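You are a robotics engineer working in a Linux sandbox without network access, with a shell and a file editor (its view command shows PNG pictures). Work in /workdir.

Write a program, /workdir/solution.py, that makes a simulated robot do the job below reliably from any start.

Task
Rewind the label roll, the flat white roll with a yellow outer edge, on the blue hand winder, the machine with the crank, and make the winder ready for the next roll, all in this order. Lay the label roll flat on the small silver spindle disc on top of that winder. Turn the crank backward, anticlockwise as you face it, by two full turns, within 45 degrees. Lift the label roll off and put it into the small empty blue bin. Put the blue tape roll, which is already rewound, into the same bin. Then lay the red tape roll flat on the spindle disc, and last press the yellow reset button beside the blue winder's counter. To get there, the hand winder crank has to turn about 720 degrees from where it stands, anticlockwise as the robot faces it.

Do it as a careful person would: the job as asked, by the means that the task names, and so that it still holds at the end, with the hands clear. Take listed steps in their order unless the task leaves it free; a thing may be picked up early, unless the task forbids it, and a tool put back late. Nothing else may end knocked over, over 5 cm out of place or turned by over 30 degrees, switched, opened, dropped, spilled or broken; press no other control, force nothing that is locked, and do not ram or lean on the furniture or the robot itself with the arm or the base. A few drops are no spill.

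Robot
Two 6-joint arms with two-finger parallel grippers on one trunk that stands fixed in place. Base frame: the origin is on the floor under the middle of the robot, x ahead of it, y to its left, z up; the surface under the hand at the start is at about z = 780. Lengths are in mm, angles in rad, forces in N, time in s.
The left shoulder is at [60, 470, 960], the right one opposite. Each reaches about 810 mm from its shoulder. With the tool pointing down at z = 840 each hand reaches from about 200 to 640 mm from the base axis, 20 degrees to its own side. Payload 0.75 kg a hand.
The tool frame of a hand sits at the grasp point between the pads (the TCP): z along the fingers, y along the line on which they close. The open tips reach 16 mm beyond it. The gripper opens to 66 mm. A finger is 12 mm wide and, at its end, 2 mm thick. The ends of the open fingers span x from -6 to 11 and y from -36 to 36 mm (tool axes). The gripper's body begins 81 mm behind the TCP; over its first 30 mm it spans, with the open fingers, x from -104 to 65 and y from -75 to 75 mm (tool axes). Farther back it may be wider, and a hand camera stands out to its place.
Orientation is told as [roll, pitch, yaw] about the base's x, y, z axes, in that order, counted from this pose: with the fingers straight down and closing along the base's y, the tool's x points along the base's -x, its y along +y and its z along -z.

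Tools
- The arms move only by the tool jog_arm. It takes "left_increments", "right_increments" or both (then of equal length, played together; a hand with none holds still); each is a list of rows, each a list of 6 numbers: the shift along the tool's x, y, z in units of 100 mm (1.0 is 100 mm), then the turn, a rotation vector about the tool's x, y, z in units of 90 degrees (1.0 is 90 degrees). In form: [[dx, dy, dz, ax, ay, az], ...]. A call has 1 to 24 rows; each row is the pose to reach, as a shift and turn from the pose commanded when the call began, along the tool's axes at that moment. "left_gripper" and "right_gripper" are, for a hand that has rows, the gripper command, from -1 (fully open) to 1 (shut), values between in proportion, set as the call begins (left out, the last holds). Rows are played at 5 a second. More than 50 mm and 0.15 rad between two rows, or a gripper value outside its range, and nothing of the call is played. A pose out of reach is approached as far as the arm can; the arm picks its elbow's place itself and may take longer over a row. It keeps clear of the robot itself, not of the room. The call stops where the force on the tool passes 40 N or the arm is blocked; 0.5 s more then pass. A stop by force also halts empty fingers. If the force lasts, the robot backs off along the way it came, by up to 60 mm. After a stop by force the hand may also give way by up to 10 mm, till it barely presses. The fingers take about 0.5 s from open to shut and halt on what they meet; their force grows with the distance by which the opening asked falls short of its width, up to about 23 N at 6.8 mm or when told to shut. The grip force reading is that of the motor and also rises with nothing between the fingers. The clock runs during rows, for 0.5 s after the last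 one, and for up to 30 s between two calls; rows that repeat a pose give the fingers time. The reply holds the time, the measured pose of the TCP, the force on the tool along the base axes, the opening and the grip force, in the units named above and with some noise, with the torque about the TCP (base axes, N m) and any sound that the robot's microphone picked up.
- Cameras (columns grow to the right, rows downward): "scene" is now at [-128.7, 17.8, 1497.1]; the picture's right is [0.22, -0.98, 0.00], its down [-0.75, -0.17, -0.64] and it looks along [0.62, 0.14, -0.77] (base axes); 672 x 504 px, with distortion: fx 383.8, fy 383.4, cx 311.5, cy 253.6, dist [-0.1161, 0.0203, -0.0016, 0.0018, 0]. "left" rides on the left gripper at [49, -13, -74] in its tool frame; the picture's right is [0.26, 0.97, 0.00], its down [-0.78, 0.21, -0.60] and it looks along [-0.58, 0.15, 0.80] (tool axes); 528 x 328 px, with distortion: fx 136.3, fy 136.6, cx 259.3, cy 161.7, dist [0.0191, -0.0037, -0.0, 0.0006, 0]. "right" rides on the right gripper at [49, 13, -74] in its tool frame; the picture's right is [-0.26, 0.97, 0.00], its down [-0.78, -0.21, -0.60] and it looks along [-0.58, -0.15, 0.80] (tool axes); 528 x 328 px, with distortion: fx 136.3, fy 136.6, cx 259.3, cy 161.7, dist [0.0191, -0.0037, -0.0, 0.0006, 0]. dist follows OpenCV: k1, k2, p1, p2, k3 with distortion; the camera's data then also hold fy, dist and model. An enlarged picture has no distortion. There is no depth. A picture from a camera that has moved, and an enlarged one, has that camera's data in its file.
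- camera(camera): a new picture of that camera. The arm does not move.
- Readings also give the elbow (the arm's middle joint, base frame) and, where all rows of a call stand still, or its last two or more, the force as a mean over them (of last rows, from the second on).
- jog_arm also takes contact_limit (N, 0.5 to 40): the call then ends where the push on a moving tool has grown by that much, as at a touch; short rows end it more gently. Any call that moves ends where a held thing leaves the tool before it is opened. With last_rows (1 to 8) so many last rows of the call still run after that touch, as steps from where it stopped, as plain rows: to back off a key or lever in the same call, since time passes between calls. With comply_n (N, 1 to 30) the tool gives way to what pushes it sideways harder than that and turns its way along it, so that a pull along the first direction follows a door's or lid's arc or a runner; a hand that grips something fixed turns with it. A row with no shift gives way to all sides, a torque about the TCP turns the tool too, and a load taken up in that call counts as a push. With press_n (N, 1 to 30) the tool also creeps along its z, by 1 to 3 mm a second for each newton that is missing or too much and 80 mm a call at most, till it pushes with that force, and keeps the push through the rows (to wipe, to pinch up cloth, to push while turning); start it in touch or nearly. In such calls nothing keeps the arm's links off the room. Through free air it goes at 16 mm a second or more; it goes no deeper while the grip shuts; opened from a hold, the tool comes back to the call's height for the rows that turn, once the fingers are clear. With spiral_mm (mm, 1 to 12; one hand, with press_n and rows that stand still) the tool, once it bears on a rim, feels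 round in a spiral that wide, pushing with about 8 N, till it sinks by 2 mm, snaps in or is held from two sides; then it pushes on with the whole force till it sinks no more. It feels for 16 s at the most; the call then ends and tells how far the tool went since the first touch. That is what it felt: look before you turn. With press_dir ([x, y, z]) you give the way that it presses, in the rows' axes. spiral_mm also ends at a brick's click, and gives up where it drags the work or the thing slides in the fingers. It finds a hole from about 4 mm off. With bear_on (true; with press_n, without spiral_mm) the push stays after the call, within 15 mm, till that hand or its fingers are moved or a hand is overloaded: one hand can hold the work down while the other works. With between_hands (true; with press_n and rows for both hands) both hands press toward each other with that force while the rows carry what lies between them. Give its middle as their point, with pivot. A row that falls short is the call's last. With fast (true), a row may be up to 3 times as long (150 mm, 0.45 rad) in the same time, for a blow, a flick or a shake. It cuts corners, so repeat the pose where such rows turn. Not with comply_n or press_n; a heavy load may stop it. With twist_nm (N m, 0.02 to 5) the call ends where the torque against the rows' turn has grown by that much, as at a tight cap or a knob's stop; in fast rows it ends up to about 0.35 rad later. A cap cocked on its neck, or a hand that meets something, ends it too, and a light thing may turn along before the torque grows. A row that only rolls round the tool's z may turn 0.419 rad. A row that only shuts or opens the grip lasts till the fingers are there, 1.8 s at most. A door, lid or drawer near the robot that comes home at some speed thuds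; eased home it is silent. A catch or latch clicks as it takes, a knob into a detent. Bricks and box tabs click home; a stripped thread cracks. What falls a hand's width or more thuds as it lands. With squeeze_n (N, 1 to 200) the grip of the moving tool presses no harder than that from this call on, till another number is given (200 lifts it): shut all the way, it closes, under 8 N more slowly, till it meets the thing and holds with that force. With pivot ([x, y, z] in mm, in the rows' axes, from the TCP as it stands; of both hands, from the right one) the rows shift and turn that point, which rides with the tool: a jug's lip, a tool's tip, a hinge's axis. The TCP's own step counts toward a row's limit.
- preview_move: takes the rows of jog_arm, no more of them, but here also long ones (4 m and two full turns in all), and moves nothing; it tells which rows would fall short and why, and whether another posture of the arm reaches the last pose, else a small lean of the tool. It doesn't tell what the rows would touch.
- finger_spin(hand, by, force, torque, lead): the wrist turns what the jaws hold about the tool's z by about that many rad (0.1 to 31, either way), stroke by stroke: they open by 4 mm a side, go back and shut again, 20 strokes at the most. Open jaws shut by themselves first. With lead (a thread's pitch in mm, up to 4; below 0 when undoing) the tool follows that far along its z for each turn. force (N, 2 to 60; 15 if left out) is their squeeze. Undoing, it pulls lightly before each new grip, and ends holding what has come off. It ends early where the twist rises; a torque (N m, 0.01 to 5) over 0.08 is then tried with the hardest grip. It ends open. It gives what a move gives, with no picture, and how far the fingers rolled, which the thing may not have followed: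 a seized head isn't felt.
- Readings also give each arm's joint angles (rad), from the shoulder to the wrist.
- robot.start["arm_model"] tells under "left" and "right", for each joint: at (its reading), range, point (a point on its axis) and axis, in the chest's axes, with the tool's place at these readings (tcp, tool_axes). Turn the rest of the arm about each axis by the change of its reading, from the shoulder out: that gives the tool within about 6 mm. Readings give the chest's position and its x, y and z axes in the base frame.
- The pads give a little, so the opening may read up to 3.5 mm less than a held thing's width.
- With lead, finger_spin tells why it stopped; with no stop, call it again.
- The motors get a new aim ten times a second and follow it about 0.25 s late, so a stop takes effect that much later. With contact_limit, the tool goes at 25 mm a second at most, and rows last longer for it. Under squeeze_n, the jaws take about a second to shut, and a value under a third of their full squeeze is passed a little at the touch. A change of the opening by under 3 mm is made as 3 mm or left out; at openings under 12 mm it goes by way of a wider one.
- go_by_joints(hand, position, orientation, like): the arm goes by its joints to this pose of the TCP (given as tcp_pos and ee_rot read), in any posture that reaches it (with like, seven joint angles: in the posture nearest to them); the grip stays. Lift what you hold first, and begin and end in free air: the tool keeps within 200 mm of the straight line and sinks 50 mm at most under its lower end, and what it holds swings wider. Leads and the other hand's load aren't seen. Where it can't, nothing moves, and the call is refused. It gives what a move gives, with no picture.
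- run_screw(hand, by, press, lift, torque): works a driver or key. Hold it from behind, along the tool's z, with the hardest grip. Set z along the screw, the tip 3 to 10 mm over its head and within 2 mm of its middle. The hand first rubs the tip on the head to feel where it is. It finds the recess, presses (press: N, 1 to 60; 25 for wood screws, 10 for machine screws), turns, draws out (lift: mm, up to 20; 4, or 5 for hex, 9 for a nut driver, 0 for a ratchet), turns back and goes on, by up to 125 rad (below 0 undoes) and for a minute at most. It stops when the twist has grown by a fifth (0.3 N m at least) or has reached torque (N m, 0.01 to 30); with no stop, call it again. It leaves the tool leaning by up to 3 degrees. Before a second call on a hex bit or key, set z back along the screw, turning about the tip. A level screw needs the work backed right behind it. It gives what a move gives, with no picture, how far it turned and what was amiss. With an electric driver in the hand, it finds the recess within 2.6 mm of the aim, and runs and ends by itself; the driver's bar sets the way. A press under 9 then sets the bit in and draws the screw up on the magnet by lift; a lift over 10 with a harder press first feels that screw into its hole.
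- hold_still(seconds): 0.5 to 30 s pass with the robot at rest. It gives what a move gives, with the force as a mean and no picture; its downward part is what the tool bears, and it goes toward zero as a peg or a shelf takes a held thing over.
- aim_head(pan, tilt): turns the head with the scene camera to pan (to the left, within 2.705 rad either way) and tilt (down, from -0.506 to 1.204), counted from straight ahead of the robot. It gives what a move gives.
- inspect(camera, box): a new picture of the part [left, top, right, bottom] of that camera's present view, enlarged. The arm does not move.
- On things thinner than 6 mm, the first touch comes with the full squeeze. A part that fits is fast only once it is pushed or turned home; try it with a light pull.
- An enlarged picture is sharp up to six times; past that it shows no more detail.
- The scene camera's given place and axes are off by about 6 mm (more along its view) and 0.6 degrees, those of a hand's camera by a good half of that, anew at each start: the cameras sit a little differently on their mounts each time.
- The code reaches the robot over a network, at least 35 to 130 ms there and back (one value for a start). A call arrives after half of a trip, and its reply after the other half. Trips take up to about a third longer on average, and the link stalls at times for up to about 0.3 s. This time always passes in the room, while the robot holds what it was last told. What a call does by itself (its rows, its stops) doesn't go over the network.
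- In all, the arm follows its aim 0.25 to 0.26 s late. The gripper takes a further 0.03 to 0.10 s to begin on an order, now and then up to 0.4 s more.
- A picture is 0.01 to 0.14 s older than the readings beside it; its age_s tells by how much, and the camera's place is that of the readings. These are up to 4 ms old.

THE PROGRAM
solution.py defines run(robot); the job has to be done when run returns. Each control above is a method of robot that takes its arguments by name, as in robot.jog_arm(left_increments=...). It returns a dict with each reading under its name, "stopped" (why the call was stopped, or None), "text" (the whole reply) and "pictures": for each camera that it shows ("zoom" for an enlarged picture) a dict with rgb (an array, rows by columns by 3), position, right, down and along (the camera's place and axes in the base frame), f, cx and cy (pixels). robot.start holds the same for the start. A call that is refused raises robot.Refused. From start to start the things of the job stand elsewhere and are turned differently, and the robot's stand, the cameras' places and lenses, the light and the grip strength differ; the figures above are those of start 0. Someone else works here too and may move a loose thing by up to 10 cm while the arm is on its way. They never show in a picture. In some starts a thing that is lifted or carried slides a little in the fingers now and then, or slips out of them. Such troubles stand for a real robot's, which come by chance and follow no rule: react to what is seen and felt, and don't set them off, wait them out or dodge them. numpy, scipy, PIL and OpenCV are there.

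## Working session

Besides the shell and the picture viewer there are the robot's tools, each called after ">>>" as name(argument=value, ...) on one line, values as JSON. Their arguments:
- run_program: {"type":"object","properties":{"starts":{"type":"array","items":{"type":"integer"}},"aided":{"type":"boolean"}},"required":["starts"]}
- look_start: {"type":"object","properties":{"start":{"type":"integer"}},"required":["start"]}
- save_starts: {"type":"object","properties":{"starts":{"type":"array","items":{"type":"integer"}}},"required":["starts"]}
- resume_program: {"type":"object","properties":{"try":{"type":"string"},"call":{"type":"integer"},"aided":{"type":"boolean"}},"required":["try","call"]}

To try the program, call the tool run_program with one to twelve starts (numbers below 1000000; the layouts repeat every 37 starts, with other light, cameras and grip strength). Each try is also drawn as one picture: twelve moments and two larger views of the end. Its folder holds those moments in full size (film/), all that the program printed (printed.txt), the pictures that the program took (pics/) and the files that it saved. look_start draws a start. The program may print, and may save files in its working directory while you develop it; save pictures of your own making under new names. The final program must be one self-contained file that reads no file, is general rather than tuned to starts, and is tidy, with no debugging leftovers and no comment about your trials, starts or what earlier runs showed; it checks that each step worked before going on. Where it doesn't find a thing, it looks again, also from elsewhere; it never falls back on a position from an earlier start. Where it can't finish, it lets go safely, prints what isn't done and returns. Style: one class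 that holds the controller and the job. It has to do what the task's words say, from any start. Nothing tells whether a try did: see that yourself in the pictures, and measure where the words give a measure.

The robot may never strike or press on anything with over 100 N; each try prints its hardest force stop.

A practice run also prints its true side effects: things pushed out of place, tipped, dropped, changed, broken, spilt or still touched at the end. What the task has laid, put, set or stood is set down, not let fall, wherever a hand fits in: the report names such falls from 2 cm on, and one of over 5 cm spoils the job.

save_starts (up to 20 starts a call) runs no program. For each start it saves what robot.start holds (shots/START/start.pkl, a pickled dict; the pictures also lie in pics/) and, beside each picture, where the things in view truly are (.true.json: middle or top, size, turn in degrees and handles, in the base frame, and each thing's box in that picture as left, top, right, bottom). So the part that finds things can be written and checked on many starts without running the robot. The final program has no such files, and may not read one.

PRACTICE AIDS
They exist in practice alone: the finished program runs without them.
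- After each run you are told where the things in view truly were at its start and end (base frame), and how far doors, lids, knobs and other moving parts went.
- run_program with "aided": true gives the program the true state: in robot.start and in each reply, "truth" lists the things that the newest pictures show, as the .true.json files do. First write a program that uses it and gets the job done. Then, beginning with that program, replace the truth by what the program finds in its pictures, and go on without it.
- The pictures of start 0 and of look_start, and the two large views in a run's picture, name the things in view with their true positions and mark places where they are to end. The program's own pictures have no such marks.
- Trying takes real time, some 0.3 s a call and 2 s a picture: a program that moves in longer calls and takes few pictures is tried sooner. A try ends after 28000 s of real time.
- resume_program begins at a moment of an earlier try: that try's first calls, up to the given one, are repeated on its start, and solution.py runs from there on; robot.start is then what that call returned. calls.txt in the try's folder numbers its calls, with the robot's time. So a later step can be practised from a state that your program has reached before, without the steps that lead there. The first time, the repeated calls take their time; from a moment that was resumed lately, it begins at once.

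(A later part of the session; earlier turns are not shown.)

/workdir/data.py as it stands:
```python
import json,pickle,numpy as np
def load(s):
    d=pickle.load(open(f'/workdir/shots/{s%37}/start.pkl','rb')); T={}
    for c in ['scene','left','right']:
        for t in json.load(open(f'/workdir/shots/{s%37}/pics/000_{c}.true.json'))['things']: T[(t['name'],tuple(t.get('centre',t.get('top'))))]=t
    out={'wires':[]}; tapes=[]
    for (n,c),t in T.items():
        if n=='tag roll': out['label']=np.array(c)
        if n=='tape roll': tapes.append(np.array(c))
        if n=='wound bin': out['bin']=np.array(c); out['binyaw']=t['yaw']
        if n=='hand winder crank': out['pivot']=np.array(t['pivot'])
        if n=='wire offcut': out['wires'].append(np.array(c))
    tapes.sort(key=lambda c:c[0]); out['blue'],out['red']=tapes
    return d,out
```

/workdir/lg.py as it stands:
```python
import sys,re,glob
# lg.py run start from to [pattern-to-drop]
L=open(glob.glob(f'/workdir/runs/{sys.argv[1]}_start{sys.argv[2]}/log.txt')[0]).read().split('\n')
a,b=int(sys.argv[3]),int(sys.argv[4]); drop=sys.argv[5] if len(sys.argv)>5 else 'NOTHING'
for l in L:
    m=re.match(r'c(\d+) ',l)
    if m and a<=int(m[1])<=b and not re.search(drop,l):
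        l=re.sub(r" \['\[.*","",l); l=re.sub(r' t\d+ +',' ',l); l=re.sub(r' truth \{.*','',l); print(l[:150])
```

>>> run_program(starts=[65,4,17,20,23,29], aided=true)

```text
start 65: the program ran to its end; ended at 449 s after 303 calls; force stops 0; side effects: none; picture: runs/018_start65/film.png
truly, at the start (base frame, mm): tag roll middle [370.0, 84.0, 793.0], turned -180.0 degrees; hand winder spindle top [690.0, 340.0, 944.0], turned -90.0 degrees; hand winder crank middle [539.0, 340.0, 900.0], turned to -0.0 degrees (shut 0.0, open 360.0); wound bin middle [367.0, -100.0, 815.0], turned -12.0 degrees; tape roll middle [543.0, 17.0, 789.0], turned -118.0 degrees; tape roll middle [659.0, -108.0, 789.0], turned -93.0 degrees; hand winder reset button middle [566.0, 115.0, 860.0], slid to -0.0 (shut 0.0, open 6.0); wire offcut middle [395.0, 254.0, 784.0], turned -1.0 degrees; wire offcut middle [349.0, 389.0, 784.0], turned 58.0 degrees; wire offcut middle [480.0, 151.0, 784.0], turned -111.0 degrees; slot liner former power switch middle [564.0, -460.0, 842.0], turned to 0.0 degrees (shut 0.0, open 90.0); slot liner former guard middle [688.0, -505.0, 978.0], turned to -0.0 degrees (shut 0.0, open 95.0)
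truly, at the end (base frame, mm): tag roll middle [370.0, 84.0, 793.0], turned -180.0 degrees; hand winder spindle top [690.0, 340.0, 944.0], turned -89.0 degrees; hand winder crank middle [539.0, 340.0, 900.0], turned to 0.2 degrees (shut 0.0, open 360.0); wound bin middle [358.0, -91.0, 815.0], turned -6.0 degrees; tape roll middle [543.0, 17.0, 789.0], turned -118.0 degrees; tape roll middle [687.0, 344.0, 953.0], turned -32.0 degrees; hand winder reset button middle [566.0, 115.0, 860.0], slid to -0.0 (shut 0.0, open 6.0); hand winder spindle middle [690.0, 340.0, 939.0], turned to 1.0 degrees (shut 0.0, open 360.0); slot liner former power switch middle [564.0, -460.0, 842.0], turned to 0.0 degrees (shut 0.0, open 90.0); wire offcut middle [847.0, 549.0, 784.0], turned 180.0 degrees; slot liner former guard middle [688.0, -505.0, 978.0], turned to -0.0 degrees (shut 0.0, open 95.0); slot liner former creasing roller middle [710.0, -500.0, 950.0], turned to 0.0 degrees (shut 0.0, open 360.0); wire offcut middle [480.0, 151.0, 784.0], turned -111.0 degrees; wire offcut middle [395.0, 254.0, 784.0], turned -1.0 degrees; slot lining bench first drawer middle [467.0, -640.0, 627.0], slid to 0.0 (shut 0.0, open 340.0); coil winder start button middle [516.0, 710.0, 845.0], slid to -0.0 (shut 0.0, open 6.0)
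truly, parts that move: hand winder crank turns from 0 (shut) to 360 (open) degrees: -0 at the start, -0 to 0.2 on the way, 0.2 at the end; hand winder reset button slides from 0 (shut) to 6 (open) mm: -0 at the start, -0 to -0 on the way, -0 at the end; slot liner former power switch turns from 0 (shut) to 90 (open) degrees: 0 at the start, 0 to 0 on the way, 0 at the end; slot liner former guard turns from 0 (shut) to 95 (open) degrees: -0 at the start, -0 to -0 on the way, -0 at the end; coil winder start button slides from 0 (shut) to 6 (open) mm: -0 at the start, -0 to -0 on the way, -0 at the end; coil winder reset button slides from 0 (shut) to 6 (open) mm: -0 at the start, -0 to -0 on the way, -0 at the end; hand winder spindle turns from 0 (shut) to 360 (open) degrees: -0 at the start, -0 to 1.1 on the way, 1 at the end; hand winder spindle turns from 0 (shut) to 360 (open) degrees: -0 at the start, -0 to -0 on the way, -0 at the end
A step went wrong: the left hand does not get where it should
A step went wrong: the left hand does not get where it should

start 4: the program ran to its end; ended at 62 s after 32 calls; force stops 0; side effects: none; picture: runs/018_start4/film.png
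truly, at the start (base frame, mm): tag roll middle [325.0, 120.0, 793.0], turned -171.0 degrees; hand winder spindle top [690.0, 390.0, 944.0], turned -90.0 degrees; hand winder crank middle [539.0, 390.0, 900.0], turned to -0.0 degrees (shut 0.0, open 360.0); wound bin middle [354.0, -65.0, 815.0], turned -180.0 degrees; tape roll middle [544.0, 76.0, 789.0], turned 57.0 degrees; tape roll middle [624.0, -53.0, 789.0], turned 84.0 degrees; hand winder reset button middle [566.0, 165.0, 860.0], slid to -0.0 (shut 0.0, open 6.0); wire offcut middle [349.0, 260.0, 784.0], turned -1.0 degrees; wire offcut middle [303.0, 395.0, 784.0], turned 58.0 degrees; wire offcut middle [434.0, 157.0, 784.0], turned -111.0 degrees; slot liner former power switch middle [564.0, -410.0, 842.0], turned to 0.0 degrees (shut 0.0, open 90.0); hand winder spindle middle [690.0, 390.0, 939.0], turned to -0.0 degrees (shut 0.0, open 360.0); slot liner former guard middle [688.0, -455.0, 978.0], turned to -0.0 degrees (shut 0.0, open 95.0)
truly, at the end (base frame, mm): tag roll middle [325.0, 120.0, 793.0], turned -171.0 degrees; hand winder spindle top [690.0, 390.0, 944.0], turned -90.0 degrees; hand winder crank middle [539.0, 390.0, 900.0], turned to -0.0 degrees (shut 0.0, open 360.0); wound bin middle [354.0, -65.0, 815.0], turned -180.0 degrees; tape roll middle [544.0, 76.0, 789.0], turned 57.0 degrees; tape roll middle [682.0, -14.0, 789.0], turned 90.0 degrees; hand winder reset button middle [566.0, 165.0, 860.0], slid to -0.0 (shut 0.0, open 6.0); slot liner former power switch middle [564.0, -410.0, 842.0], turned to 0.0 degrees (shut 0.0, open 90.0); wire offcut middle [303.0, 395.0, 784.0], turned 58.0 degrees; slot liner former guard middle [688.0, -455.0, 978.0], turned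 to -0.0 degrees (shut 0.0, open 95.0); slot liner former creasing roller middle [710.0, -450.0, 950.0], turned to 0.0 degrees (shut 0.0, open 360.0); wire offcut middle [349.0, 260.0, 784.0], turned -1.0 degrees; coil winder start button middle [516.0, 760.0, 845.0], slid to -0.0 (shut 0.0, open 6.0); bobbin middle [386.0, 795.0, 800.0], turned 180.0 degrees; slot liner former start button middle [566.0, -700.0, 848.0], slid to -0.0 (shut 0.0, open 6.0); hand winder spindle middle [690.0, 390.0, 939.0], turned to -0.0 degrees (shut 0.0, open 360.0)
truly, parts that move: hand winder crank turns from 0 (shut) to 360 (open) degrees: -0 at the start, -0 to -0 on the way, -0 at the end; hand winder reset button slides from 0 (shut) to 6 (open) mm: -0 at the start, -0 to -0 on the way, -0 at the end; slot liner former power switch turns from 0 (shut) to 90 (open) degrees: 0 at the start, 0 to 0 on the way, 0 at the end; hand winder spindle turns from 0 (shut) to 360 (open) degrees: -0 at the start, -0 to -0 on the way, -0 at the end; slot liner former guard turns from 0 (shut) to 95 (open) degrees: -0 at the start, -0 to -0 on the way, -0 at the end; coil winder start button slides from 0 (shut) to 6 (open) mm: -0 at the start, -0 to -0 on the way, -0 at the end; coil winder reset button slides from 0 (shut) to 6 (open) mm: -0 at the start, -0 to -0 on the way, -0 at the end; hand winder spindle turns from 0 (shut) to 360 (open) degrees: -0 at the start, -0 to -0 on the way, -0 at the end
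 "/workdir/dbg.py", line 53, in travel
    super().travel(h,goal); p=s.pose(h); q,r=s.joints(h,s.reading(h))
    ~~~~~~~~~~~~~~^^^^^^^^
  File "/workdir/job.py", line 551, in travel
    self.follow(hand, best[1], 32)
    ~~~~~~~~~~~^^^^^^^^^^^^^^^^^^^
  File "/workdir/job.py", line 476, in follow
    self.play(hand, aims)
    ~~~~~~~~~^^^^^^^^^^^^
  File "/workdir/job.py", line 458, in play
    raise Retry(f"the {hand} arm falls short of its way")
job.Retry: the right arm falls short of its way

start 17: the program ran to its end; ended at 219 s after 136 calls; force stops 0; side effects: none; picture: runs/018_start17/film.png
truly, at the start (base frame, mm): tag roll middle [324.0, 106.0, 793.0], turned 63.0 degrees; hand winder spindle top [690.0, 390.0, 944.0], turned -90.0 degrees; hand winder crank middle [539.0, 390.0, 900.0], turned to -0.0 degrees (shut 0.0, open 360.0); wound bin middle [364.0, -84.0, 815.0], turned -85.0 degrees; tape roll middle [577.0, 80.0, 789.0], turned 81.0 degrees; tape roll middle [662.0, -107.0, 789.0], turned -52.0 degrees; hand winder reset button middle [566.0, 165.0, 860.0], slid to -0.0 (shut 0.0, open 6.0); wire offcut middle [358.0, 260.0, 784.0], turned -1.0 degrees; slot liner former power switch middle [564.0, -410.0, 842.0], turned to 0.0 degrees (shut 0.0, open 90.0); wire offcut middle [312.0, 395.0, 784.0], turned 58.0 degrees; slot liner former guard middle [688.0, -455.0, 978.0], turned to -0.0 degrees (shut 0.0, open 95.0)
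truly, at the end (base frame, mm): tag roll middle [324.0, 106.0, 793.0], turned 63.0 degrees; hand winder spindle top [690.0, 390.0, 944.0], turned -93.0 degrees; hand winder crank middle [539.0, 390.0, 900.0], turned to -0.5 degrees (shut 0.0, open 360.0); wound bin middle [364.0, -84.0, 815.0], turned -85.0 degrees; tape roll middle [577.0, 80.0, 789.0], turned 81.0 degrees; tape roll middle [689.0, 394.0, 953.0], turned 62.0 degrees; hand winder reset button middle [566.0, 165.0, 860.0], slid to -0.0 (shut 0.0, open 6.0); wire offcut middle [312.0, 395.0, 784.0], turned 58.0 degrees; slot liner former power switch middle [564.0, -410.0, 842.0], turned to 0.0 degrees (shut 0.0, open 90.0); wire offcut middle [358.0, 260.0, 784.0], turned -1.0 degrees; bobbin middle [386.0, 795.0, 800.0], turned 180.0 degrees; slot liner former guard middle [688.0, -455.0, 978.0], turned to -0.0 degrees (shut 0.0, open 95.0); slot liner former creasing roller middle [710.0, -450.0, 950.0], turned to 0.0 degrees (shut 0.0, open 360.0); hand winder spindle middle [690.0, 390.0, 939.0], turned to -2.8 degrees (shut 0.0, open 360.0); slot lining bench first drawer middle [467.0, -590.0, 627.0], slid to 0.0 (shut 0.0, open 340.0); wire offcut middle [443.0, 157.0, 784.0], turned -111.0 degrees
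truly, parts that move: hand winder crank turns from 0 (shut) to 360 (open) degrees: -0 at the start, -0.5 to -0 on the way, -0.5 at the end; hand winder reset button slides from 0 (shut) to 6 (open) mm: -0 at the start, -0 to -0 on the way, -0 at the end; slot liner former power switch turns from 0 (shut) to 90 (open) degrees: 0 at the start, 0 to 0 on the way, 0 at the end; slot liner former guard turns from 0 (shut) to 95 (open) degrees: -0 at the start, -0 to -0 on the way, -0 at the end; coil winder start button slides from 0 (shut) to 6 (open) mm: -0 at the start, -0 to -0 on the way, -0 at the end; hand winder spindle turns from 0 (shut) to 360 (open) degrees: -0 at the start, -2.8 to -0 on the way, -2.8 at the end; coil winder reset button slides from 0 (shut) to 6 (open) mm: -0 at the start, -0 to -0 on the way, -0 at the end; slot liner former start button slides from 0 (shut) to 6 (open) mm: -0 at the start, -0 to -0 on the way, -0 at the end
A step went wrong: stopped in row 1 (left hand): the held thing left the tool; the commanded pose is now the measured one

start 20: the program ran to its end; ended at 199 s after 115 calls; force stops 0; side effects: none; picture: runs/018_start20/film.png
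truly, at the start (base frame, mm): tag roll middle [319.0, 60.0, 793.0], turned -171.0 degrees; hand winder spindle top [690.0, 340.0, 944.0], turned -90.0 degrees; hand winder crank middle [539.0, 340.0, 900.0], turned to -0.0 degrees (shut 0.0, open 360.0); wound bin middle [372.0, -115.0, 815.0], turned 180.0 degrees; tape roll middle [528.0, -37.0, 789.0], turned -108.0 degrees; tape roll middle [649.0, -79.0, 789.0], turned 74.0 degrees; hand winder reset button middle [566.0, 115.0, 860.0], slid to -0.0 (shut 0.0, open 6.0); wire offcut middle [367.0, 210.0, 784.0], turned -1.0 degrees; wire offcut middle [321.0, 345.0, 784.0], turned 57.0 degrees; wire offcut middle [452.0, 107.0, 784.0], turned -111.0 degrees
truly, at the end (base frame, mm): tag roll middle [319.0, 60.0, 793.0], turned -171.0 degrees; hand winder spindle top [690.0, 340.0, 944.0], turned -92.0 degrees; hand winder crank middle [539.0, 340.0, 900.0], turned to -0.3 degrees (shut 0.0, open 360.0); wound bin middle [372.0, -115.0, 815.0], turned 180.0 degrees; tape roll middle [528.0, -37.0, 789.0], turned -108.0 degrees; tape roll middle [688.0, 337.0, 953.0], turned 98.0 degrees; hand winder reset button middle [566.0, 115.0, 860.0], slid to -0.0 (shut 0.0, open 6.0); wire offcut middle [321.0, 345.0, 784.0], turned 57.0 degrees; slot liner former power switch middle [564.0, -460.0, 842.0], turned to 0.0 degrees (shut 0.0, open 90.0); bobbin middle [386.0, 745.0, 800.0], turned 180.0 degrees; wire offcut middle [367.0, 210.0, 784.0], turned -1.0 degrees; slot liner former guard middle [687.0, -505.0, 978.0], turned to -0.0 degrees (shut 0.0, open 95.0); bobbin middle [378.0, 830.0, 800.0], turned -154.0 degrees; slot liner former creasing roller middle [710.0, -500.0, 950.0], turned to 0.0 degrees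 (shut 0.0, open 360.0); hand winder spindle middle [690.0, 340.0, 939.0], turned to -1.8 degrees (shut 0.0, open 360.0); slot lining bench first drawer middle [467.0, -640.0, 627.0], slid to 0.0 (shut 0.0, open 340.0)
truly, parts that move: hand winder crank turns from 0 (shut) to 360 (open) degrees: -0 at the start, -0.3 to -0 on the way, -0.3 at the end; hand winder reset button slides from 0 (shut) to 6 (open) mm: -0 at the start, -0 to -0 on the way, -0 at the end; coil winder start button slides from 0 (shut) to 6 (open) mm: -0 at the start, -0 to -0 on the way, -0 at the end; coil winder reset button slides from 0 (shut) to 6 (open) mm: -0 at the start, -0 to -0 on the way, -0 at the end; hand winder spindle turns from 0 (shut) to 360 (open) degrees: -0 at the start, -1.9 to -0 on the way, -1.8 at the end; hand winder spindle turns from 0 (shut) to 360 (open) degrees: -0 at the start, -0 to -0 on the way, -0 at the end; slot liner former power switch turns from 0 (shut) to 90 (open) degrees: 0 at the start, 0 to 0 on the way, 0 at the end; slot liner former guard turns from 0 (shut) to 95 (open) degrees: -0 at the start, -0 to -0 on the way, -0 at the end

start 23: the program ran to its end; ended at 77 s after 38 calls; force stops 1, the hardest at 40 N; side effects: none; picture: runs/018_start23/film.png
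truly, at the start (base frame, mm): tag roll middle [347.0, 89.0, 793.0], turned 5.0 degrees; hand winder spindle top [690.0, 340.0, 944.0], turned -90.0 degrees; hand winder crank middle [539.0, 340.0, 900.0], turned to -0.0 degrees (shut 0.0, open 360.0); wound bin middle [393.0, -100.0, 815.0], turned 160.0 degrees; tape roll middle [552.0, 10.0, 789.0], turned 180.0 degrees; tape roll middle [661.0, -99.0, 789.0], turned -67.0 degrees; hand winder reset button middle [566.0, 115.0, 860.0], slid to -0.0 (shut 0.0, open 6.0); slot liner former power switch middle [564.0, -460.0, 842.0], turned to 0.0 degrees (shut 0.0, open 90.0); wire offcut middle [417.0, 210.0, 784.0], turned -1.0 degrees; wire offcut middle [371.0, 345.0, 784.0], turned 58.0 degrees; slot liner former guard middle [688.0, -505.0, 978.0], turned to -0.0 degrees (shut 0.0, open 95.0)
truly, at the end (base frame, mm): tag roll middle [347.0, 89.0, 793.0], turned 5.0 degrees; hand winder spindle top [690.0, 340.0, 944.0], turned -90.0 degrees; hand winder crank middle [539.0, 340.0, 900.0], turned to -0.0 degrees (shut 0.0, open 360.0); wound bin middle [393.0, -100.0, 815.0], turned 160.0 degrees; tape roll middle [552.0, 10.0, 789.0], turned 180.0 degrees; tape roll middle [731.0, -103.0, 789.0], turned -66.0 degrees; hand winder reset button middle [566.0, 115.0, 860.0], slid to -0.0 (shut 0.0, open 6.0); slot liner former power switch middle [564.0, -460.0, 842.0], turned to 0.0 degrees (shut 0.0, open 90.0); wire offcut middle [371.0, 345.0, 784.0], turned 58.0 degrees; slot liner former guard middle [688.0, -505.0, 978.0], turned to -0.0 degrees (shut 0.0, open 95.0); slot liner former creasing roller middle [710.0, -500.0, 950.0], turned to 0.0 degrees (shut 0.0, open 360.0); bobbin middle [386.0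, 745.0, 800.0], turned 180.0 degrees; coil winder start button middle [516.0, 710.0, 845.0], slid to -0.0 (shut 0.0, open 6.0); wire offcut middle [417.0, 210.0, 784.0], turned -1.0 degrees; slot liner former start button middle [566.0, -750.0, 848.0], slid to -0.0 (shut 0.0, open 6.0); bobbin middle [378.0, 830.0, 800.0], turned -154.0 degrees
truly, parts that move: hand winder crank turns from 0 (shut) to 360 (open) degrees: -0 at the start, -0 to -0 on the way, -0 at the end; hand winder reset button slides from 0 (shut) to 6 (open) mm: -0 at the start, -0 to -0 on the way, -0 at the end; slot liner former power switch turns from 0 (shut) to 90 (open) degrees: 0 at the start, 0 to 0 on the way, 0 at the end; slot liner former guard turns from 0 (shut) to 95 (open) degrees: -0 at the start, -0 to -0 on the way, -0 at the end; coil winder start button slides from 0 (shut) to 6 (open) mm: -0 at the start, -0 to -0 on the way, -0 at the end; coil winder reset button slides from 0 (shut) to 6 (open) mm: -0 at the start, -0 to -0 on the way, -0 at the end; hand winder spindle turns from 0 (shut) to 360 (open) degrees: -0 at the start, -0 to -0 on the way, -0 at the end; hand winder spindle turns from 0 (shut) to 360 (open) degrees: -0 at the start, -0 to -0 on the way, -0 at the end
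A step went wrong: stopped in row 12 (right hand): the force on the tool passed its limit at 40 N (the readings are from after the stop); the commanded pose is now the measured one
A step went wrong: the right arm falls short of its way
A step went wrong: the right arm falls short of its way
 "/workdir/dbg.py", line 53, in travel
    super().travel(h,goal); p=s.pose(h); q,r=s.joints(h,s.reading(h))
    ~~~~~~~~~~~~~~^^^^^^^^
  File "/workdir/job.py", line 551, in travel
    self.follow(hand, best[1], 32)
    ~~~~~~~~~~~^^^^^^^^^^^^^^^^^^^
  File "/workdir/job.py", line 476, in follow
    self.play(hand, aims)
    ~~~~~~~~~^^^^^^^^^^^^
  File "/workdir/job.py", line 458, in play
    raise Retry(f"the {hand} arm falls short of its way")
job.Retry: the right arm falls short of its way

start 29: the program ran to its end; ended at 84 s after 39 calls; force stops 0; side effects: none; picture: runs/018_start29/film.png
truly, at the start (base frame, mm): tag roll middle [312.0, 48.0, 793.0], turned 91.0 degrees; hand winder spindle top [690.0, 340.0, 944.0], turned -90.0 degrees; hand winder crank middle [539.0, 340.0, 900.0], turned to -0.0 degrees (shut 0.0, open 360.0); wound bin middle [374.0, -115.0, 815.0], turned -180.0 degrees; tape roll middle [520.0, -97.0, 789.0], turned 83.0 degrees; tape roll middle [673.0, -115.0, 789.0], turned 111.0 degrees; hand winder reset button middle [566.0, 115.0, 860.0], slid to -0.0 (shut 0.0, open 6.0); wire offcut middle [369.0, 210.0, 784.0], turned -1.0 degrees; wire offcut middle [323.0, 345.0, 784.0], turned 58.0 degrees; wire offcut middle [454.0, 107.0, 784.0], turned -111.0 degrees; slot liner former power switch middle [564.0, -460.0, 842.0], turned to 0.0 degrees (shut 0.0, open 90.0); slot liner former guard middle [688.0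, -505.0, 978.0], turned to -0.0 degrees (shut 0.0, open 95.0)
truly, at the end (base frame, mm): tag roll middle [312.0, 48.0, 793.0], turned 91.0 degrees; hand winder spindle top [690.0, 340.0, 944.0], turned -90.0 degrees; hand winder crank middle [539.0, 340.0, 900.0], turned to -0.0 degrees (shut 0.0, open 360.0); wound bin middle [374.0, -115.0, 815.0], turned -180.0 degrees; tape roll middle [520.0, -97.0, 789.0], turned 83.0 degrees; tape roll middle [713.0, -91.0, 789.0], turned 108.0 degrees; hand winder reset button middle [566.0, 115.0, 860.0], slid to -0.0 (shut 0.0, open 6.0); wire offcut middle [323.0, 345.0, 784.0], turned 58.0 degrees; slot liner former power switch middle [564.0, -460.0, 842.0], turned to 0.0 degrees (shut 0.0, open 90.0); bobbin middle [386.0, 745.0, 800.0], turned 180.0 degrees; coil winder start button middle [516.0, 710.0, 845.0], slid to -0.0 (shut 0.0, open 6.0); wire spool middle [844.0, -120.0, 825.0], turned -180.0 degrees; slot liner former guard middle [688.0, -505.0, 978.0], turned to -0.0 degrees (shut 0.0, open 95.0); slot liner former creasing roller middle [710.0, -500.0, 950.0], turned to 0.0 degrees (shut 0.0, open 360.0); wire offcut middle [369.0, 210.0, 784.0], turned -1.0 degrees; wire offcut middle [454.0, 107.0, 784.0], turned -111.0 degrees
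truly, parts that move: hand winder crank turns from 0 (shut) to 360 (open) degrees: -0 at the start, -0 to -0 on the way, -0 at the end; hand winder reset button slides from 0 (shut) to 6 (open) mm: -0 at the start, -0 to -0 on the way, -0 at the end; slot liner former power switch turns from 0 (shut) to 90 (open) degrees: 0 at the start, 0 to 0 on the way, 0 at the end; slot liner former guard turns from 0 (shut) to 95 (open) degrees: -0 at the start, -0 to -0 on the way, -0 at the end; coil winder start button slides from 0 (shut) to 6 (open) mm: -0 at the start, -0 to -0 on the way, -0 at the end; coil winder reset button slides from 0 (shut) to 6 (open) mm: -0 at the start, -0 to -0 on the way, -0 at the end; hand winder spindle turns from 0 (shut) to 360 (open) degrees: -0 at the start, -0 to -0 on the way, -0 at the end; hand winder spindle turns from 0 (shut) to 360 (open) degrees: -0 at the start, -0 to -0 on the way, -0 at the end
A step went wrong: the right arm falls short of its way
 "/workdir/dbg.py", line 53, in travel
    super().travel(h,goal); p=s.pose(h); q,r=s.joints(h,s.reading(h))
    ~~~~~~~~~~~~~~^^^^^^^^
  File "/workdir/job.py", line 551, in travel
    self.follow(hand, best[1], 32)
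    ~~~~~~~~~~~^^^^^^^^^^^^^^^^^^^
  File "/workdir/job.py", line 476, in follow
    self.play(hand, aims)
    ~~~~~~~~~^^^^^^^^^^^^
  File "/workdir/job.py", line 458, in play
    raise Retry(f"the {hand} arm falls short of its way")
job.Retry: the right arm falls short of its way
```

```bash
cd /workdir; for s in 4 29; do echo == $s; python3 lg.py 018 $s 19 45 'find_bin|find_roll #[0-9]+ (label|blue)' | cut -c1-190; done; tail -8 runs/018_start4/calls.txt | cut -c1-600
```

```text
== 4
c19 corr l [2.3 2.0 -1.0] [1.9 -0.0 -0.9] shift [2.3 2.0 -1.0] tw [-1.1 0.3 1.7]
c19 sight_well #8 [0.76 0.75 0.75 0.75]
c20 travel l [320 500 1000] err [1.1 -0.8 4.2] tilt 15 q [0.12 -0.50 2.26 -0.03 1.09 0.01] r312 trim [1 10 -0 2 3 -2]
c22 find_roll #9 red tape roll [616 -51 790][0 1 0] 0.82
c22 cwd /workdir/runs/018_start4 D 768
c23 gap r 36 -> 36.1
c25 travel r [567 -88 855] err [-3.3 0.9 -3.3] tilt 54 q [0.65 0.68 1.56 -3.08 0.03 3.08] r470 trim [-2 -1 -3 0 -0 0]
c26 find_roll #10 red tape roll [626 -51 787][-3 -0 -0] 0.81
c26 corr r [-8.2 -3.2 1.9] [3.1 1.5 -0.0] shift [-6.8 -2.0 1.3] tw [-2.0 -0.7 2.8]
c27 gap r 14 -> 14.0
c28 move r [563 -91 802] err [0.6 -1.0 -1.0] 0.2d n 1 F [-13 -8 8]
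c30 move r [629 -41 802] err [-2.1 1.7 -2.7] 0.4d n 2 F [-22 -18 6]
c31 move r [615 -48 829] err [0.2 -0.4 -4.7] 0.5d n 1 F [20 17 -8]
c32 Traceback (most recent call last):
c32 end cpu 17.438367845
== 29
c19 corr l [2.7 9.0 2.9] [2.9 -1.4 -2.2] shift [2.7 9.0 2.9] tw [-1.6 -0.9 3.4]
c19 sight_well #8 [0.74 0.74 0.73 0.74]
c20 travel l [320 500 1000] err [3.8 2.1 4.9] tilt 15 q [0.11 -0.48 2.25 -0.03 1.10 -0.04] r314 trim [-0 10 4 -1 -1 -2]
c22 find_roll #9 red tape roll [673 -98 789][1 1 0] 0.88
c22 cwd /workdir/runs/018_start29 D 768
c23 gap r 36 -> 36.0
c25 withdraw 
c26 travel r [320 -500 1000] err [4.6 2.7 6.5] tilt 15 q [-0.14 -0.49 2.25 0.03 1.08 -0.06] r313 trim [-1 6 3 -9 8 3]
c28 find_roll #10 red tape roll [673 -98 789][1 1 0] 0.88
c29 gap r 36 -> 36.0
c31 travel r [620 -131 855] err [-1.5 2.1 -3.3] tilt 54 q [0.54 0.73 1.46 -0.00 0.01 -0.00] r489 trim [-3 -3 1 40 0 -40]
c32 find_roll #11 red tape roll [678 -107 786][-2 0 -0] 0.84
c32 corr r [-4.1 5.4 2.6] [2.7 0.5 -0.0] shift [-2.4 10.8 4.3] tw [-1.5 -1.0 2.1]
c33 gap r 14 -> 14.0
c35 move r [615 -133 802] err [-0.0 -2.6 -0.6] 0.5d n 2 F [-1 -0 5]
c37 move r [669 -101 802] err [-0.4 -1.1 2.4] 1.5d n 2 F [-18 -18 10]
c38 move r [656 -109 835] err [-1.0 -0.2 -11.3] 0.9d n 1 F [22 15 -8]
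c39 Traceback (most recent call last):
c39 end cpu 23.024563745000002
25 44.9 s jog_arm
26 45.0 s camera
27 46.6 s jog_arm
28 48.6 s jog_arm
29 54.1 s jog_arm
30 56.5 s jog_arm
31 57.8 s jog_arm
32 62.1 s jog_arm
```

```bash
cd /workdir && for s in 17 20 65; do echo == $s; python3 lg.py 018 $s 22 50 'find_bin|find_roll #[0-9]+ (label|blue)|corr ' | cut -c1-170; done
```

```text
== 17
c22 find_roll #9 red tape roll [650 -104 789][0 0 0] 0.87
c22 cwd /workdir/runs/018_start17 D 755
c23 gap r 36 -> 36.1
c25 travel r [597 -137 855] err [-3.3 3.3 -2.3] tilt 54 q [0.56 0.68 1.56 3.04 0.03 -3.03] r470 trim [-3 -1 -2 27 -1 -29]
c26 find_roll #10 red tape roll [668 -104 779][2 1 0] 0.81
c27 gap r 14 -> 14.0
c29 move r [593 -140 802] err [2.1 -1.7 0.1] 0.2d n 2 F [11 8 -9]
c31 move r [655 -101 802] err [1.5 2.7 8.8] 1.2d n 2 F [-18 -7 11]
c32 move r [643 -106 841] err [-3.5 0.0 -13.1] 1.2d n 1 F [20 7 -10]
c33 travel r [320 -500 1000] err [14.8 5.1 6.1] tilt 15 q [-0.14 -0.38 2.21 0.08 1.01 -0.07] r325 trim [2 -10 10 -40 25 40]
c35 find_roll #11 red tape roll [701 -72 790][0 0 -0] 0.86
c35 DIST 754.485910913951
c35 bring red tape roll disc
c35 draw_nearer right red tape roll
c36 gap r 36 -> 36.1
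c38 travel r [685 -82 865] err [-2.5 -0.4 -3.5] tilt 56 q [0.53 1.08 0.76 0.10 0.33 -0.08] r582 trim [-1 3 -9 7 3 -7]
c39 find_roll #12 red tape roll [697 -73 792][0 1 -0] 0.80
c40 move r [685 -82 831] err [-0.3 0.0 -4.2] 0.1d n 1 F [-12 -5 5]
c41 find_roll #13 red tape roll [702 -72 790][-0 1 -0] 0.77
c42 gap r 0 -> 0.0
c43 move r [685 -82 804] err [0.5 0.1 4.8] 0.5d n 1 F [-23 -10 8]
c45 move r [613 -127 804] err [6.8 4.0 13.2] 1.6d n 2 F [9 10 -6]
c46 move r [620 -123 857] err [-2.4 -1.1 -12.8] 1.0d n 1 F [8 4 -12]
c46 bring red tape roll disc
c47 travel r [320 -500 1000] err [-1.4 -2.9 5.8] tilt 15 q [-0.14 -0.41 2.20 0.02 1.11 -0.01] r327 trim [-0 7 1 -9 2 8]
c49 find_roll #14 red tape roll [633 -115 789][0 0 -0] 0.83
c49 destinations #14 disc[688 387]0+3/59744 bench[533 -40]19+6/2 bench[583 -51]24+13/2 bench[542 -90]36+25/0 bench[425 62]13+0/5 bench[633 -32]116+105
c49 pick red tape roll
c50 gap r 36 -> 36.1
== 20
c22 find_roll #9 red tape roll [640 -76 790][0 1 0] 0.84
c22 cwd /workdir/runs/018_start20 D 780
c23 gap r 36 -> 36.0
c25 travel r [589 -111 855] err [-1.9 0.5 -1.9] tilt 54 q [0.59 0.69 1.52 0.80 0.01 -0.80] r478 trim [-1 -0 2 40 0 -40]
c26 find_roll #10 red tape roll [642 -62 781][-3 -1 -0] 0.88
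c27 gap r 14 -> 14.0
c30 move r [585 -114 802] err [0.3 -1.6 0.8] 0.4d n 3 F [-13 -7 12]
c32 move r [660 -63 802] err [0.8 -0.0 1.0] 0.3d n 2 F [-18 -15 11]
c33 move r [648 -71 833] err [-2.7 -1.7 -12.5] 1.1d n 1 F [19 18 -11]
c34 travel r [320 -500 1000] err [55.0 26.5 34.8] tilt 15 q [0.09 -0.39 2.12 -0.12 1.01 0.08] r346 trim [-40 -40 40 32 29 -5]
c36 find_roll #11 red tape roll [705 -32 790][0 0 0] 0.85
c36 DIST 779.8448296612562
c36 bring red tape roll disc
c36 draw_nearer right red tape roll
c37 gap r 36 -> 36.0
c39 travel r [679 -50 865] err [-1.8 -1.3 -4.8] tilt 56 q [0.63 1.13 0.67 -0.17 0.37 0.13] r589 trim [-0 2 -11 5 5 -6]
c40 find_roll #12 red tape roll [708 -35 792][-1 -1 -0] 0.85
c41 move r [682 -48 831] err [-0.6 -0.3 -0.3] 0.3d n 1 F [-16 -14 6]
c42 find_roll #13 red tape roll [706 -31 791][-1 2 -0] 0.84
c43 gap r 0 -> 0.0
c44 move r [675 -53 804] err [2.6 1.2 9.7] 1.3d n 1 F [6 6 8]
c46 move r [605 -100 804] err [7.9 4.0 11.9] 2.2d n 2 F [14 7 -7]
c47 move r [613 -96 856] err [-1.7 -0.8 -13.3] 1.2d n 1 F [8 6 -13]
c47 bring red tape roll disc
c48 travel r [320 -500 1000] err [-1.7 -2.7 7.7] tilt 15 q [-0.01 -0.49 2.25 -0.10 1.10 0.06] r314 trim [-3 13 -1 -5 3 8]
c50 find_roll #14 red tape roll [643 -79 791][0 1 -0] 0.84
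c50 destinations #14 disc[686 340]0+3/46437 bench[647 -10]260+249/35 bench[647 -60]974+963/7 bench[526 -159]679+665/0 bench[479 221]13+0/2312 bench[62
c50 pick red tape roll
== 65
c22 find_roll #9 red tape roll [651 -101 790][0 1 -0] 0.90
c22 cwd /workdir/runs/018_start65 D 755
c23 gap r 36 -> 36.0
c25 travel r [598 -134 855] err [-4.0 -1.6 -3.6] tilt 54 q [0.56 0.68 1.56 -3.08 0.03 3.08] r470 trim [0 2 -7 0 1 0]
c26 find_roll #10 red tape roll [658 -97 788][-1 0 -0] 0.90
c27 gap r 14 -> 14.0
c28 move r [594 -137 802] err [0.7 1.6 -0.9] 0.4d n 1 F [-15 -8 7]
c30 move r [654 -99 802] err [-0.6 -2.4 -4.1] 0.8d n 2 F [-19 -16 7]
c31 move r [640 -110 828] err [0.3 -0.2 -5.3] 0.5d n 1 F [19 16 -9]
c32 travel r [320 -500 1000] err [-0.8 -0.8 6.1] tilt 15 q [-0.03 -0.48 2.25 -0.10 1.09 0.10] r314 trim [-24 6 -1 35 3 -37]
c34 find_roll #11 red tape roll [701 -72 790][0 1 -0] 0.89
c34 DIST 754.6732878898162
c34 bring red tape roll disc
c34 draw_nearer right red tape roll
c35 gap r 36 -> 36.0
c37 travel r [685 -81 865] err [-0.8 -2.7 -6.0] tilt 56 q [0.56 1.05 0.82 -0.05 0.31 0.03] r577 trim [2 -0 -9 -6 6 8]
c38 find_roll #12 red tape roll [701 -73 790][0 -1 0] 0.87
c39 move r [685 -81 831] err [-0.9 0.6 -1.3] 0.4d n 1 F [1 1 5]
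c40 find_roll #13 red tape roll [702 -71 789][-0 1 0] 0.86
c41 gap r 0 -> 0.0
c42 move r [685 -81 804] err [1.8 0.3 4.7] 0.5d n 1 F [-25 -18 10]
c44 move r [613 -126 804] err [1.6 5.0 5.8] 1.0d n 2 F [19 10 -5]
c45 move r [614 -121 850] err [-2.6 -0.6 -8.8] 1.0d n 1 F [13 4 -12]
c45 bring red tape roll disc
c47 travel r [320 -500 1000] err [0.6 5.1 6.7] tilt 15 q [-0.07 -0.48 2.24 -0.00 1.09 -0.02] r316 trim [-1 7 -0 14 4 -11]
c49 find_roll #14 red tape roll [637 -111 789][0 1 0] 0.88
c49 destinations #14 disc[691 341]0+3/47209 bench[527 -106]45+34/0 bench[516 -156]257+246/0 bench[669 -8]273+262/195 bench[577 -107]278+267/0 bench[62
c49 pick red tape roll
c50 gap r 36 -> 36.0
```

```bash
cd /workdir && python3 lg.py 018 23 22 45 'find_bin|find_roll #[0-9]+ (label|blue)|corr ' | cut -c1-170; cat runs/018_start23/calls.txt | tail -18; python3 - <<'E'
import pickle,numpy as np
from data import load
d,T=load(0); print(np.round(d['arm_model']['right']['range'],2))
import glob
for s in (4,23,29):
  for f in sorted(glob.glob(f'runs/018_start{s}/raw/*.pkl'))[9:]:
    raw,st,tr=pickle.load(open(f,'rb')); print(s,f[-7:],st['reply']['right_joint angles'])
E
python3 lg.py 018 65 50 200 'find_bin|find_roll #[0-9]+ (label|blue)|corr |move ' | cut -c1-170 | head -90
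```

```text
c22 find_roll #9 red tape roll [667 -91 790][0 0 0] 0.89
c22 cwd /workdir/runs/018_start23 D 768
c23 gap r 36 -> 36.0
c26 travel r [614 -124 855] err [-0.6 2.4 0.2] tilt 54 q [0.56 0.71 1.48 -0.22 0.01 0.21] r486 trim [-2 -1 2 40 -1 -40]
c27 find_roll #10 red tape roll [676 -108 779][-3 0 0] 0.85
c28 gap r 14 -> 14.0
c31 move r [610 -126 802] err [-0.2 -0.4 -0.8] 0.4d n 3 F [-9 -4 0]
c33 REPLY jog_arm [] stopped in row 12 (right hand): the force on the tool passed its limit at 40 N (
c33 withdraw 
c34 gap r 36 -> 35.8
c35 move r [643 -104 845] err [1.5 0.1 11.3] 1.1d n 1 F [14 13 -11]
c36 withdraw 
c38 Traceback (most recent call last):
c38 end cpu 17.873557543
21 28.2 s go_by_joints
22 28.2 s inspect
23 34.4 s jog_arm
24 40.0 s jog_arm
25 45.4 s jog_arm
26 47.5 s jog_arm
27 47.6 s camera
28 49.2 s jog_arm
29 54.6 s jog_arm
30 59.4 s jog_arm
31 60.1 s jog_arm
32 65.7 s jog_arm
33 68.9 s jog_arm
34 69.8 s jog_arm
35 71.4 s jog_arm
36 75.2 s jog_arm
37 76.2 s jog_arm
38 77.3 s jog_arm
[[-3.05  3.05]
 [-1.82  1.22]
 [ 0.    0.  ]
 [ 0.03  3.11]
 [-3.05  3.05]
 [-1.83  2.2 ]
 [-3.05  3.05]]
4 010.pkl [0.651, 0.675, 0.0, 1.564, 0.105, -0.033, -0.105]
23 010.pkl [0.562, 0.717, 0.0, 1.473, 0.023, 0.01, -0.03]
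29 010.pkl [-0.147, -0.476, 0.0, 2.251, 0.017, 1.101, -0.056]
29 011.pkl [0.543, 0.733, 0.0, 1.457, 0.012, 0.014, -0.019]
c50 gap r 36 -> 36.0
c51 travel r [642 -140 862] err [-1.1 -1.5 -3.0] tilt 45 q [0.61 0.87 1.08 -0.63 0.57 0.85] r548 trim [1 -1 -1 -3 -2 1]
c52 find_roll #15 red tape roll [639 -113 793][1 -1 10] 0.86
c55 find_roll #16 red tape roll [636 -109 789][0 0 10] 0.86
c58 gap r 0 -> 16.4
c59 put 
c60 load #17 [0.75 1.00] d [1.9 0.5 1.8] [-0.3 -3.1 -0.0] grip [-1.3 -30.2 11.5] gap 15.2
c61 travel r [553 -121 855] err [0.1 -0.1 2.7] tilt 38 q [0.51 0.67 1.42 0.69 0.53 -1.07] r497 trim [1 -6 -1 -3 5 5]
c62 load #18 [0.79 1.00] d [0.6 -1.0 -1.2] [-1.0 -0.5 -0.0] grip [-1.7 -29.4 12.2] gap 15.2
c74 push #18 got 27.0 of 50
c75 gap r 29 -> 28.8
c77 bring red tape roll disc
c78 travel r [320 -500 1000] err [-0.9 0.2 9.2] tilt 15 q [-0.09 -0.51 2.26 -0.01 1.07 -0.00] r312 trim [1 8 -1 -1 -0 3]
c80 find_roll #19 red tape roll [533 -98 790][0 0 0] 0.77
c80 destinations #19 disc[691 341]0+3/44919 bench[527 -106]47+34/0 bench[516 -156]257+246/0 bench[669 -8]273+262/102 bench[587 -97]263+252/0 bench[638
c80 pick red tape roll
c81 gap r 36 -> 35.8
c82 travel r [543 -127 864] err [-1.8 -1.3 -3.1] tilt 22 q [0.66 0.70 1.23 -0.18 0.83 0.39] r527 trim [-0 -0 -4 0 0 -2]
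c83 find_roll #20 red tape roll [534 -106 788][1 -0 20] 0.84
c86 find_roll #21 red tape roll [533 -97 790][1 1 -0] 0.82
c89 gap r 0 -> 13.0
c90 put 
c91 load #22 [0.81 0.97] d [0.3 2.5 0.0] [-1.6 -0.1 0.0] grip [-0.2 -32.6 13.3] gap 13.0
c92 travel r [538 -136 853] err [1.1 -0.4 -1.3] tilt 22 q [0.62 0.67 1.33 -0.12 0.73 0.34] r511 trim [0 -10 2 -1 0 2]
c93 load #23 [0.80 0.97] d [-0.6 -0.2 -0.5] [0.3 -0.5 0.0] grip [0.5 -32.3 14.0] gap 13.0
c104 push #23 got 18.6 of 50
c105 gap r 27 -> 26.8
c107 bring red tape roll disc
c108 travel r [320 -500 1000] err [0.2 0.2 9.0] tilt 15 q [-0.15 -0.50 2.26 0.03 1.05 -0.07] r312 trim [3 7 -1 -3 3 4]
c110 find_roll #24 red tape roll [528 -106 789][0 1 -0] 0.77
c110 destinations #24 disc[691 341]0+3/43276 bench[527 -106]45+33/0 bench[516 -156]257+246/0 bench[669 -8]273+262/72 bench[587 -97]263+252/0 bench[638
c110 pick red tape roll
c111 gap r 36 -> 35.8
c112 travel r [534 -135 863] err [-1.9 -2.0 -2.5] tilt 11 q [0.63 0.76 1.10 -0.10 1.08 0.49] r546 trim [1 3 -9 -2 5 2]
c113 find_roll #25 red tape roll [529 -110 789][1 1 10] 0.86
c116 find_roll #26 red tape roll [528 -103 789][-0 0 10] 0.83
c119 gap r 0 -> 14.4
c120 put 
c121 load #27 [0.86 0.94] d [0.2 2.4 -0.2] [-0.7 -0.8 -0.0] grip [-0.0 -32.2 13.5] gap 14.2
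c122 travel r [532 -138 853] err [-0.2 -0.1 -1.8] tilt 11 q [0.63 0.76 1.13 -0.10 1.04 0.48] r542 trim [-1 -9 -1 3 2 -5]
c123 load #28 [0.86 0.93] d [0.3 -0.1 0.2] [0.5 -0.1 -0.0] grip [-0.3 -32.0 13.6] gap 14.2
c134 push #28 got 17.9 of 50
c135 gap r 28 -> 28.2
c137 bring red tape roll disc
c138 travel r [320 -500 1000] err [0.5 0.9 8.7] tilt 15 q [-0.16 -0.49 2.26 0.03 1.05 -0.08] r312 trim [-4 5 -1 1 2 -4]
c140 find_roll #29 red tape roll [528 -105 789][0 1 -0] 0.77
c140 destinations #29 disc[691 341]0+3/42421 bench[527 -106]46+34/0 bench[516 -156]257+246/0 bench[669 -8]273+262/58 bench[587 -97]263+252/0 bench[638
c140 pick red tape roll
c141 gap r 36 -> 36.2
c142 travel r [534 -135 863] err [-1.1 -1.4 -3.0] tilt 12 q [0.63 0.75 1.12 -0.10 1.05 0.48] r543 trim [1 1 -7 -1 5 0]
c143 find_roll #30 red tape roll [529 -107 789][1 2 -0] 0.85
c146 find_roll #31 red tape roll [527 -103 788][-0 -1 0] 0.85
c151 gap r 0 -> 14.4
c152 put 
c153 load #32 [0.85 0.95] d [1.5 2.4 0.3] [-0.6 -1.4 -0.0] grip [-1.2 -32.2 13.1] gap 14.2
c154 travel r [526 -138 853] err [0.1 0.0 -1.5] tilt 11 q [0.64 0.76 1.12 -0.14 1.08 0.69] r543 trim [-1 -11 2 -1 -1 1]
c155 load #33 [0.86 0.94] d [0.2 0.0 -0.5] [-0.6 0.0 -0.0] grip [-1.3 -32.3 13.2] gap 14.2
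c167 push #33 got 17.3 of 50
c168 gap r 28 -> 28.2
c170 bring red tape roll disc
c171 travel r [320 -500 1000] err [-0.2 -0.1 9.6] tilt 15 q [-0.16 -0.49 2.25 0.03 1.06 -0.09] r313 trim [2 8 -3 -3 2 5]
c173 find_roll #34 red tape roll [528 -105 789][0 0 0] 0.77
c173 destinations #34 disc[691 341]0+3/42831 bench[527 -106]44+33/0 bench[516 -156]257+246/0 bench[587 -97]263+252/0 bench[669 -8]273+262/67 bench[638
c173 pick red tape roll
c174 gap r 36 -> 36.2
c175 travel r [533 -135 863] err [-0.8 -1.4 -2.3] tilt 12 q [0.63 0.75 1.11 -0.10 1.07 0.48] r545 trim [1 1 -6 -2 4 2]
c176 find_roll #35 red tape roll [528 -107 790][0 -0 0] 0.87
c181 find_roll #36 red tape roll [528 -104 790][0 1 10] 0.82
c185 gap r 0 -> 14.2
c186 put 
c187 load #37 [0.86 0.95] d [0.8 1.6 0.7] [-0.4 -0.9 -0.0] grip [-0.6 -31.4 12.7] gap 14.2
c188 travel r [532 -137 852] err [0.6 0.5 -1.0] tilt 11 q [0.63 0.77 1.11 -0.10 1.05 0.48] r543 trim [1 -9 -1 -2 3 1]
c189 load #38 [0.85 0.95] d [-0.4 0.4 -0.4] [-0.0 0.0 0.0] grip [-0.2 -31.8 13.2] gap 14.2
c200 push #38 got 18.3 of 50
```

```bash
cd /workdir && python3 lg.py 018 65 200 310 'find_bin|find_roll #[0-9]+ (label|blue)' | cut -c1-150 | grep -v "move r" | sed -n '1,200p' | awk '/pick red/{n++} n>=1' | grep -B14 -A3 EXC | head -70
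```

```text
c218 load #42 [0.84 0.95] d [-0.3 2.0 -0.1] [-0.3 -0.1 -0.0] grip [0.3 -31.8 13.7] gap 14.2
c219 travel r [533 -137 853] err [0.9 0.3 -1.1] tilt 12 q [0.63 0.76 1.12 -0.12 1.03 0.49] r542 trim [-1 -9 -3 -3 3 2]
c220 load #43 [0.83 0.94] d [0.5 -1.0 -0.0] [-0.3 -0.1 0.0] grip [-0.2 -30.8 13.5] gap 14.2
c231 push #43 got 18.8 of 50
c232 gap r 28 -> 28.0
c234 bring red tape roll disc
c235 travel r [320 -500 1000] err [0.7 0.8 10.8] tilt 15 q [-0.15 -0.50 2.25 0.02 1.06 -0.06] r314 trim [-3 7 -0 0 2 -3]
c237 find_roll #44 red tape roll [527 -106 789][0 0 0] 0.77
c237 destinations #44 disc[691 341]0+3/42626 bench[527 -106]44+33/0 bench[516 -156]257+246/0 bench[669 -8]273+262/59 bench[577 -107]278+267/0 bench[62
c237 pick red tape roll
c238 gap l 36 -> 36.0
c240 travel l [546 -83 861] err [-0.6 1.3 -4.4] tilt 53 q [-0.88 1.04 0.80 0.24 0.41 -0.37] r578 trim [-0 -1 -4 1 2 1]
c241 find_roll #45 red tape roll [543 -105 792][-1 -2 0] 0.88
c241 corr l [-13.5 -2.0 -2.7] [1.1 2.5 0.0] shift [-12.2 -3.2 -1.7] tw [-2.1 1.1 1.5]
c243 pick #45 EXC Retry('the left hand does not get where it should')
c243 bring #45 EXC Retry('the left hand does not get where it should')
c243 withdraw 
c244 gap l 36 -> 36.0
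c245 move l [534 -71 890] err [-0.8 -0.8 -7.5] 0.4d n 1 F [17 -23 -7]
c245 bring red tape roll disc
c246 travel l [320 500 1000] err [0.7 -1.5 9.9] tilt 15 q [0.16 -0.47 2.22 -0.07 1.08 0.07] r322 trim [2 6 1 -3 3 3]
c248 find_roll #46 red tape roll [526 -106 789][0 1 -40] 0.76
c248 destinations #46 disc[691 341]0+3/42626 bench[527 -106]48+36/0 bench[516 -156]294+283/0 bench[669 -8]392+381/59 bench[577 -107]347+336/0 bench[62
c248 pick red tape roll
c249 gap l 36 -> 36.0
c250 travel l [546 -84 861] err [-3.3 1.2 -5.7] tilt 53 q [-0.86 1.06 0.78 0.25 0.39 -0.36] r581 trim [0 2 -10 2 2 1]
c251 find_roll #47 red tape roll [528 -105 790][0 0 0] 0.88
c251 corr l [-0.5 -0.9 -0.5] [0.4 0.4 -0.0] shift [-12.7 -4.1 -2.2] tw [-2.1 1.7 1.5]
c252 move l [546 -83 829] err [1.1 0.7 -1.8] 0.3d n 1 F [5 -6 4]
c256 move l [546 -83 829] err [0.7 -0.6 1.0] 0.3d n 4 F [11 -12 -7]
c257 find_roll #48 red tape roll [527 -106 789][1 1 -0] 0.87
c257 corr l [-0.9 0.3 -0.2] [-0.1 -0.2 -0.0] shift [-13.7 -3.8 -2.4] tw [-2.1 1.5 1.5]
c258 move l [546 -83 829] err [-1.0 -0.6 1.6] 0.2d n 1 F [-16 21 2]
c262 pick #48 EXC Retry('the left hand does not get where it should')
c262 bring #48 EXC Retry('the left hand does not get where it should')
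c262 withdraw 
c263 gap l 36 -> 36.0
c264 move l [531 -68 843] err [0.2 -0.6 -2.5] 0.3d n 1 F [15 -23 -10]
```

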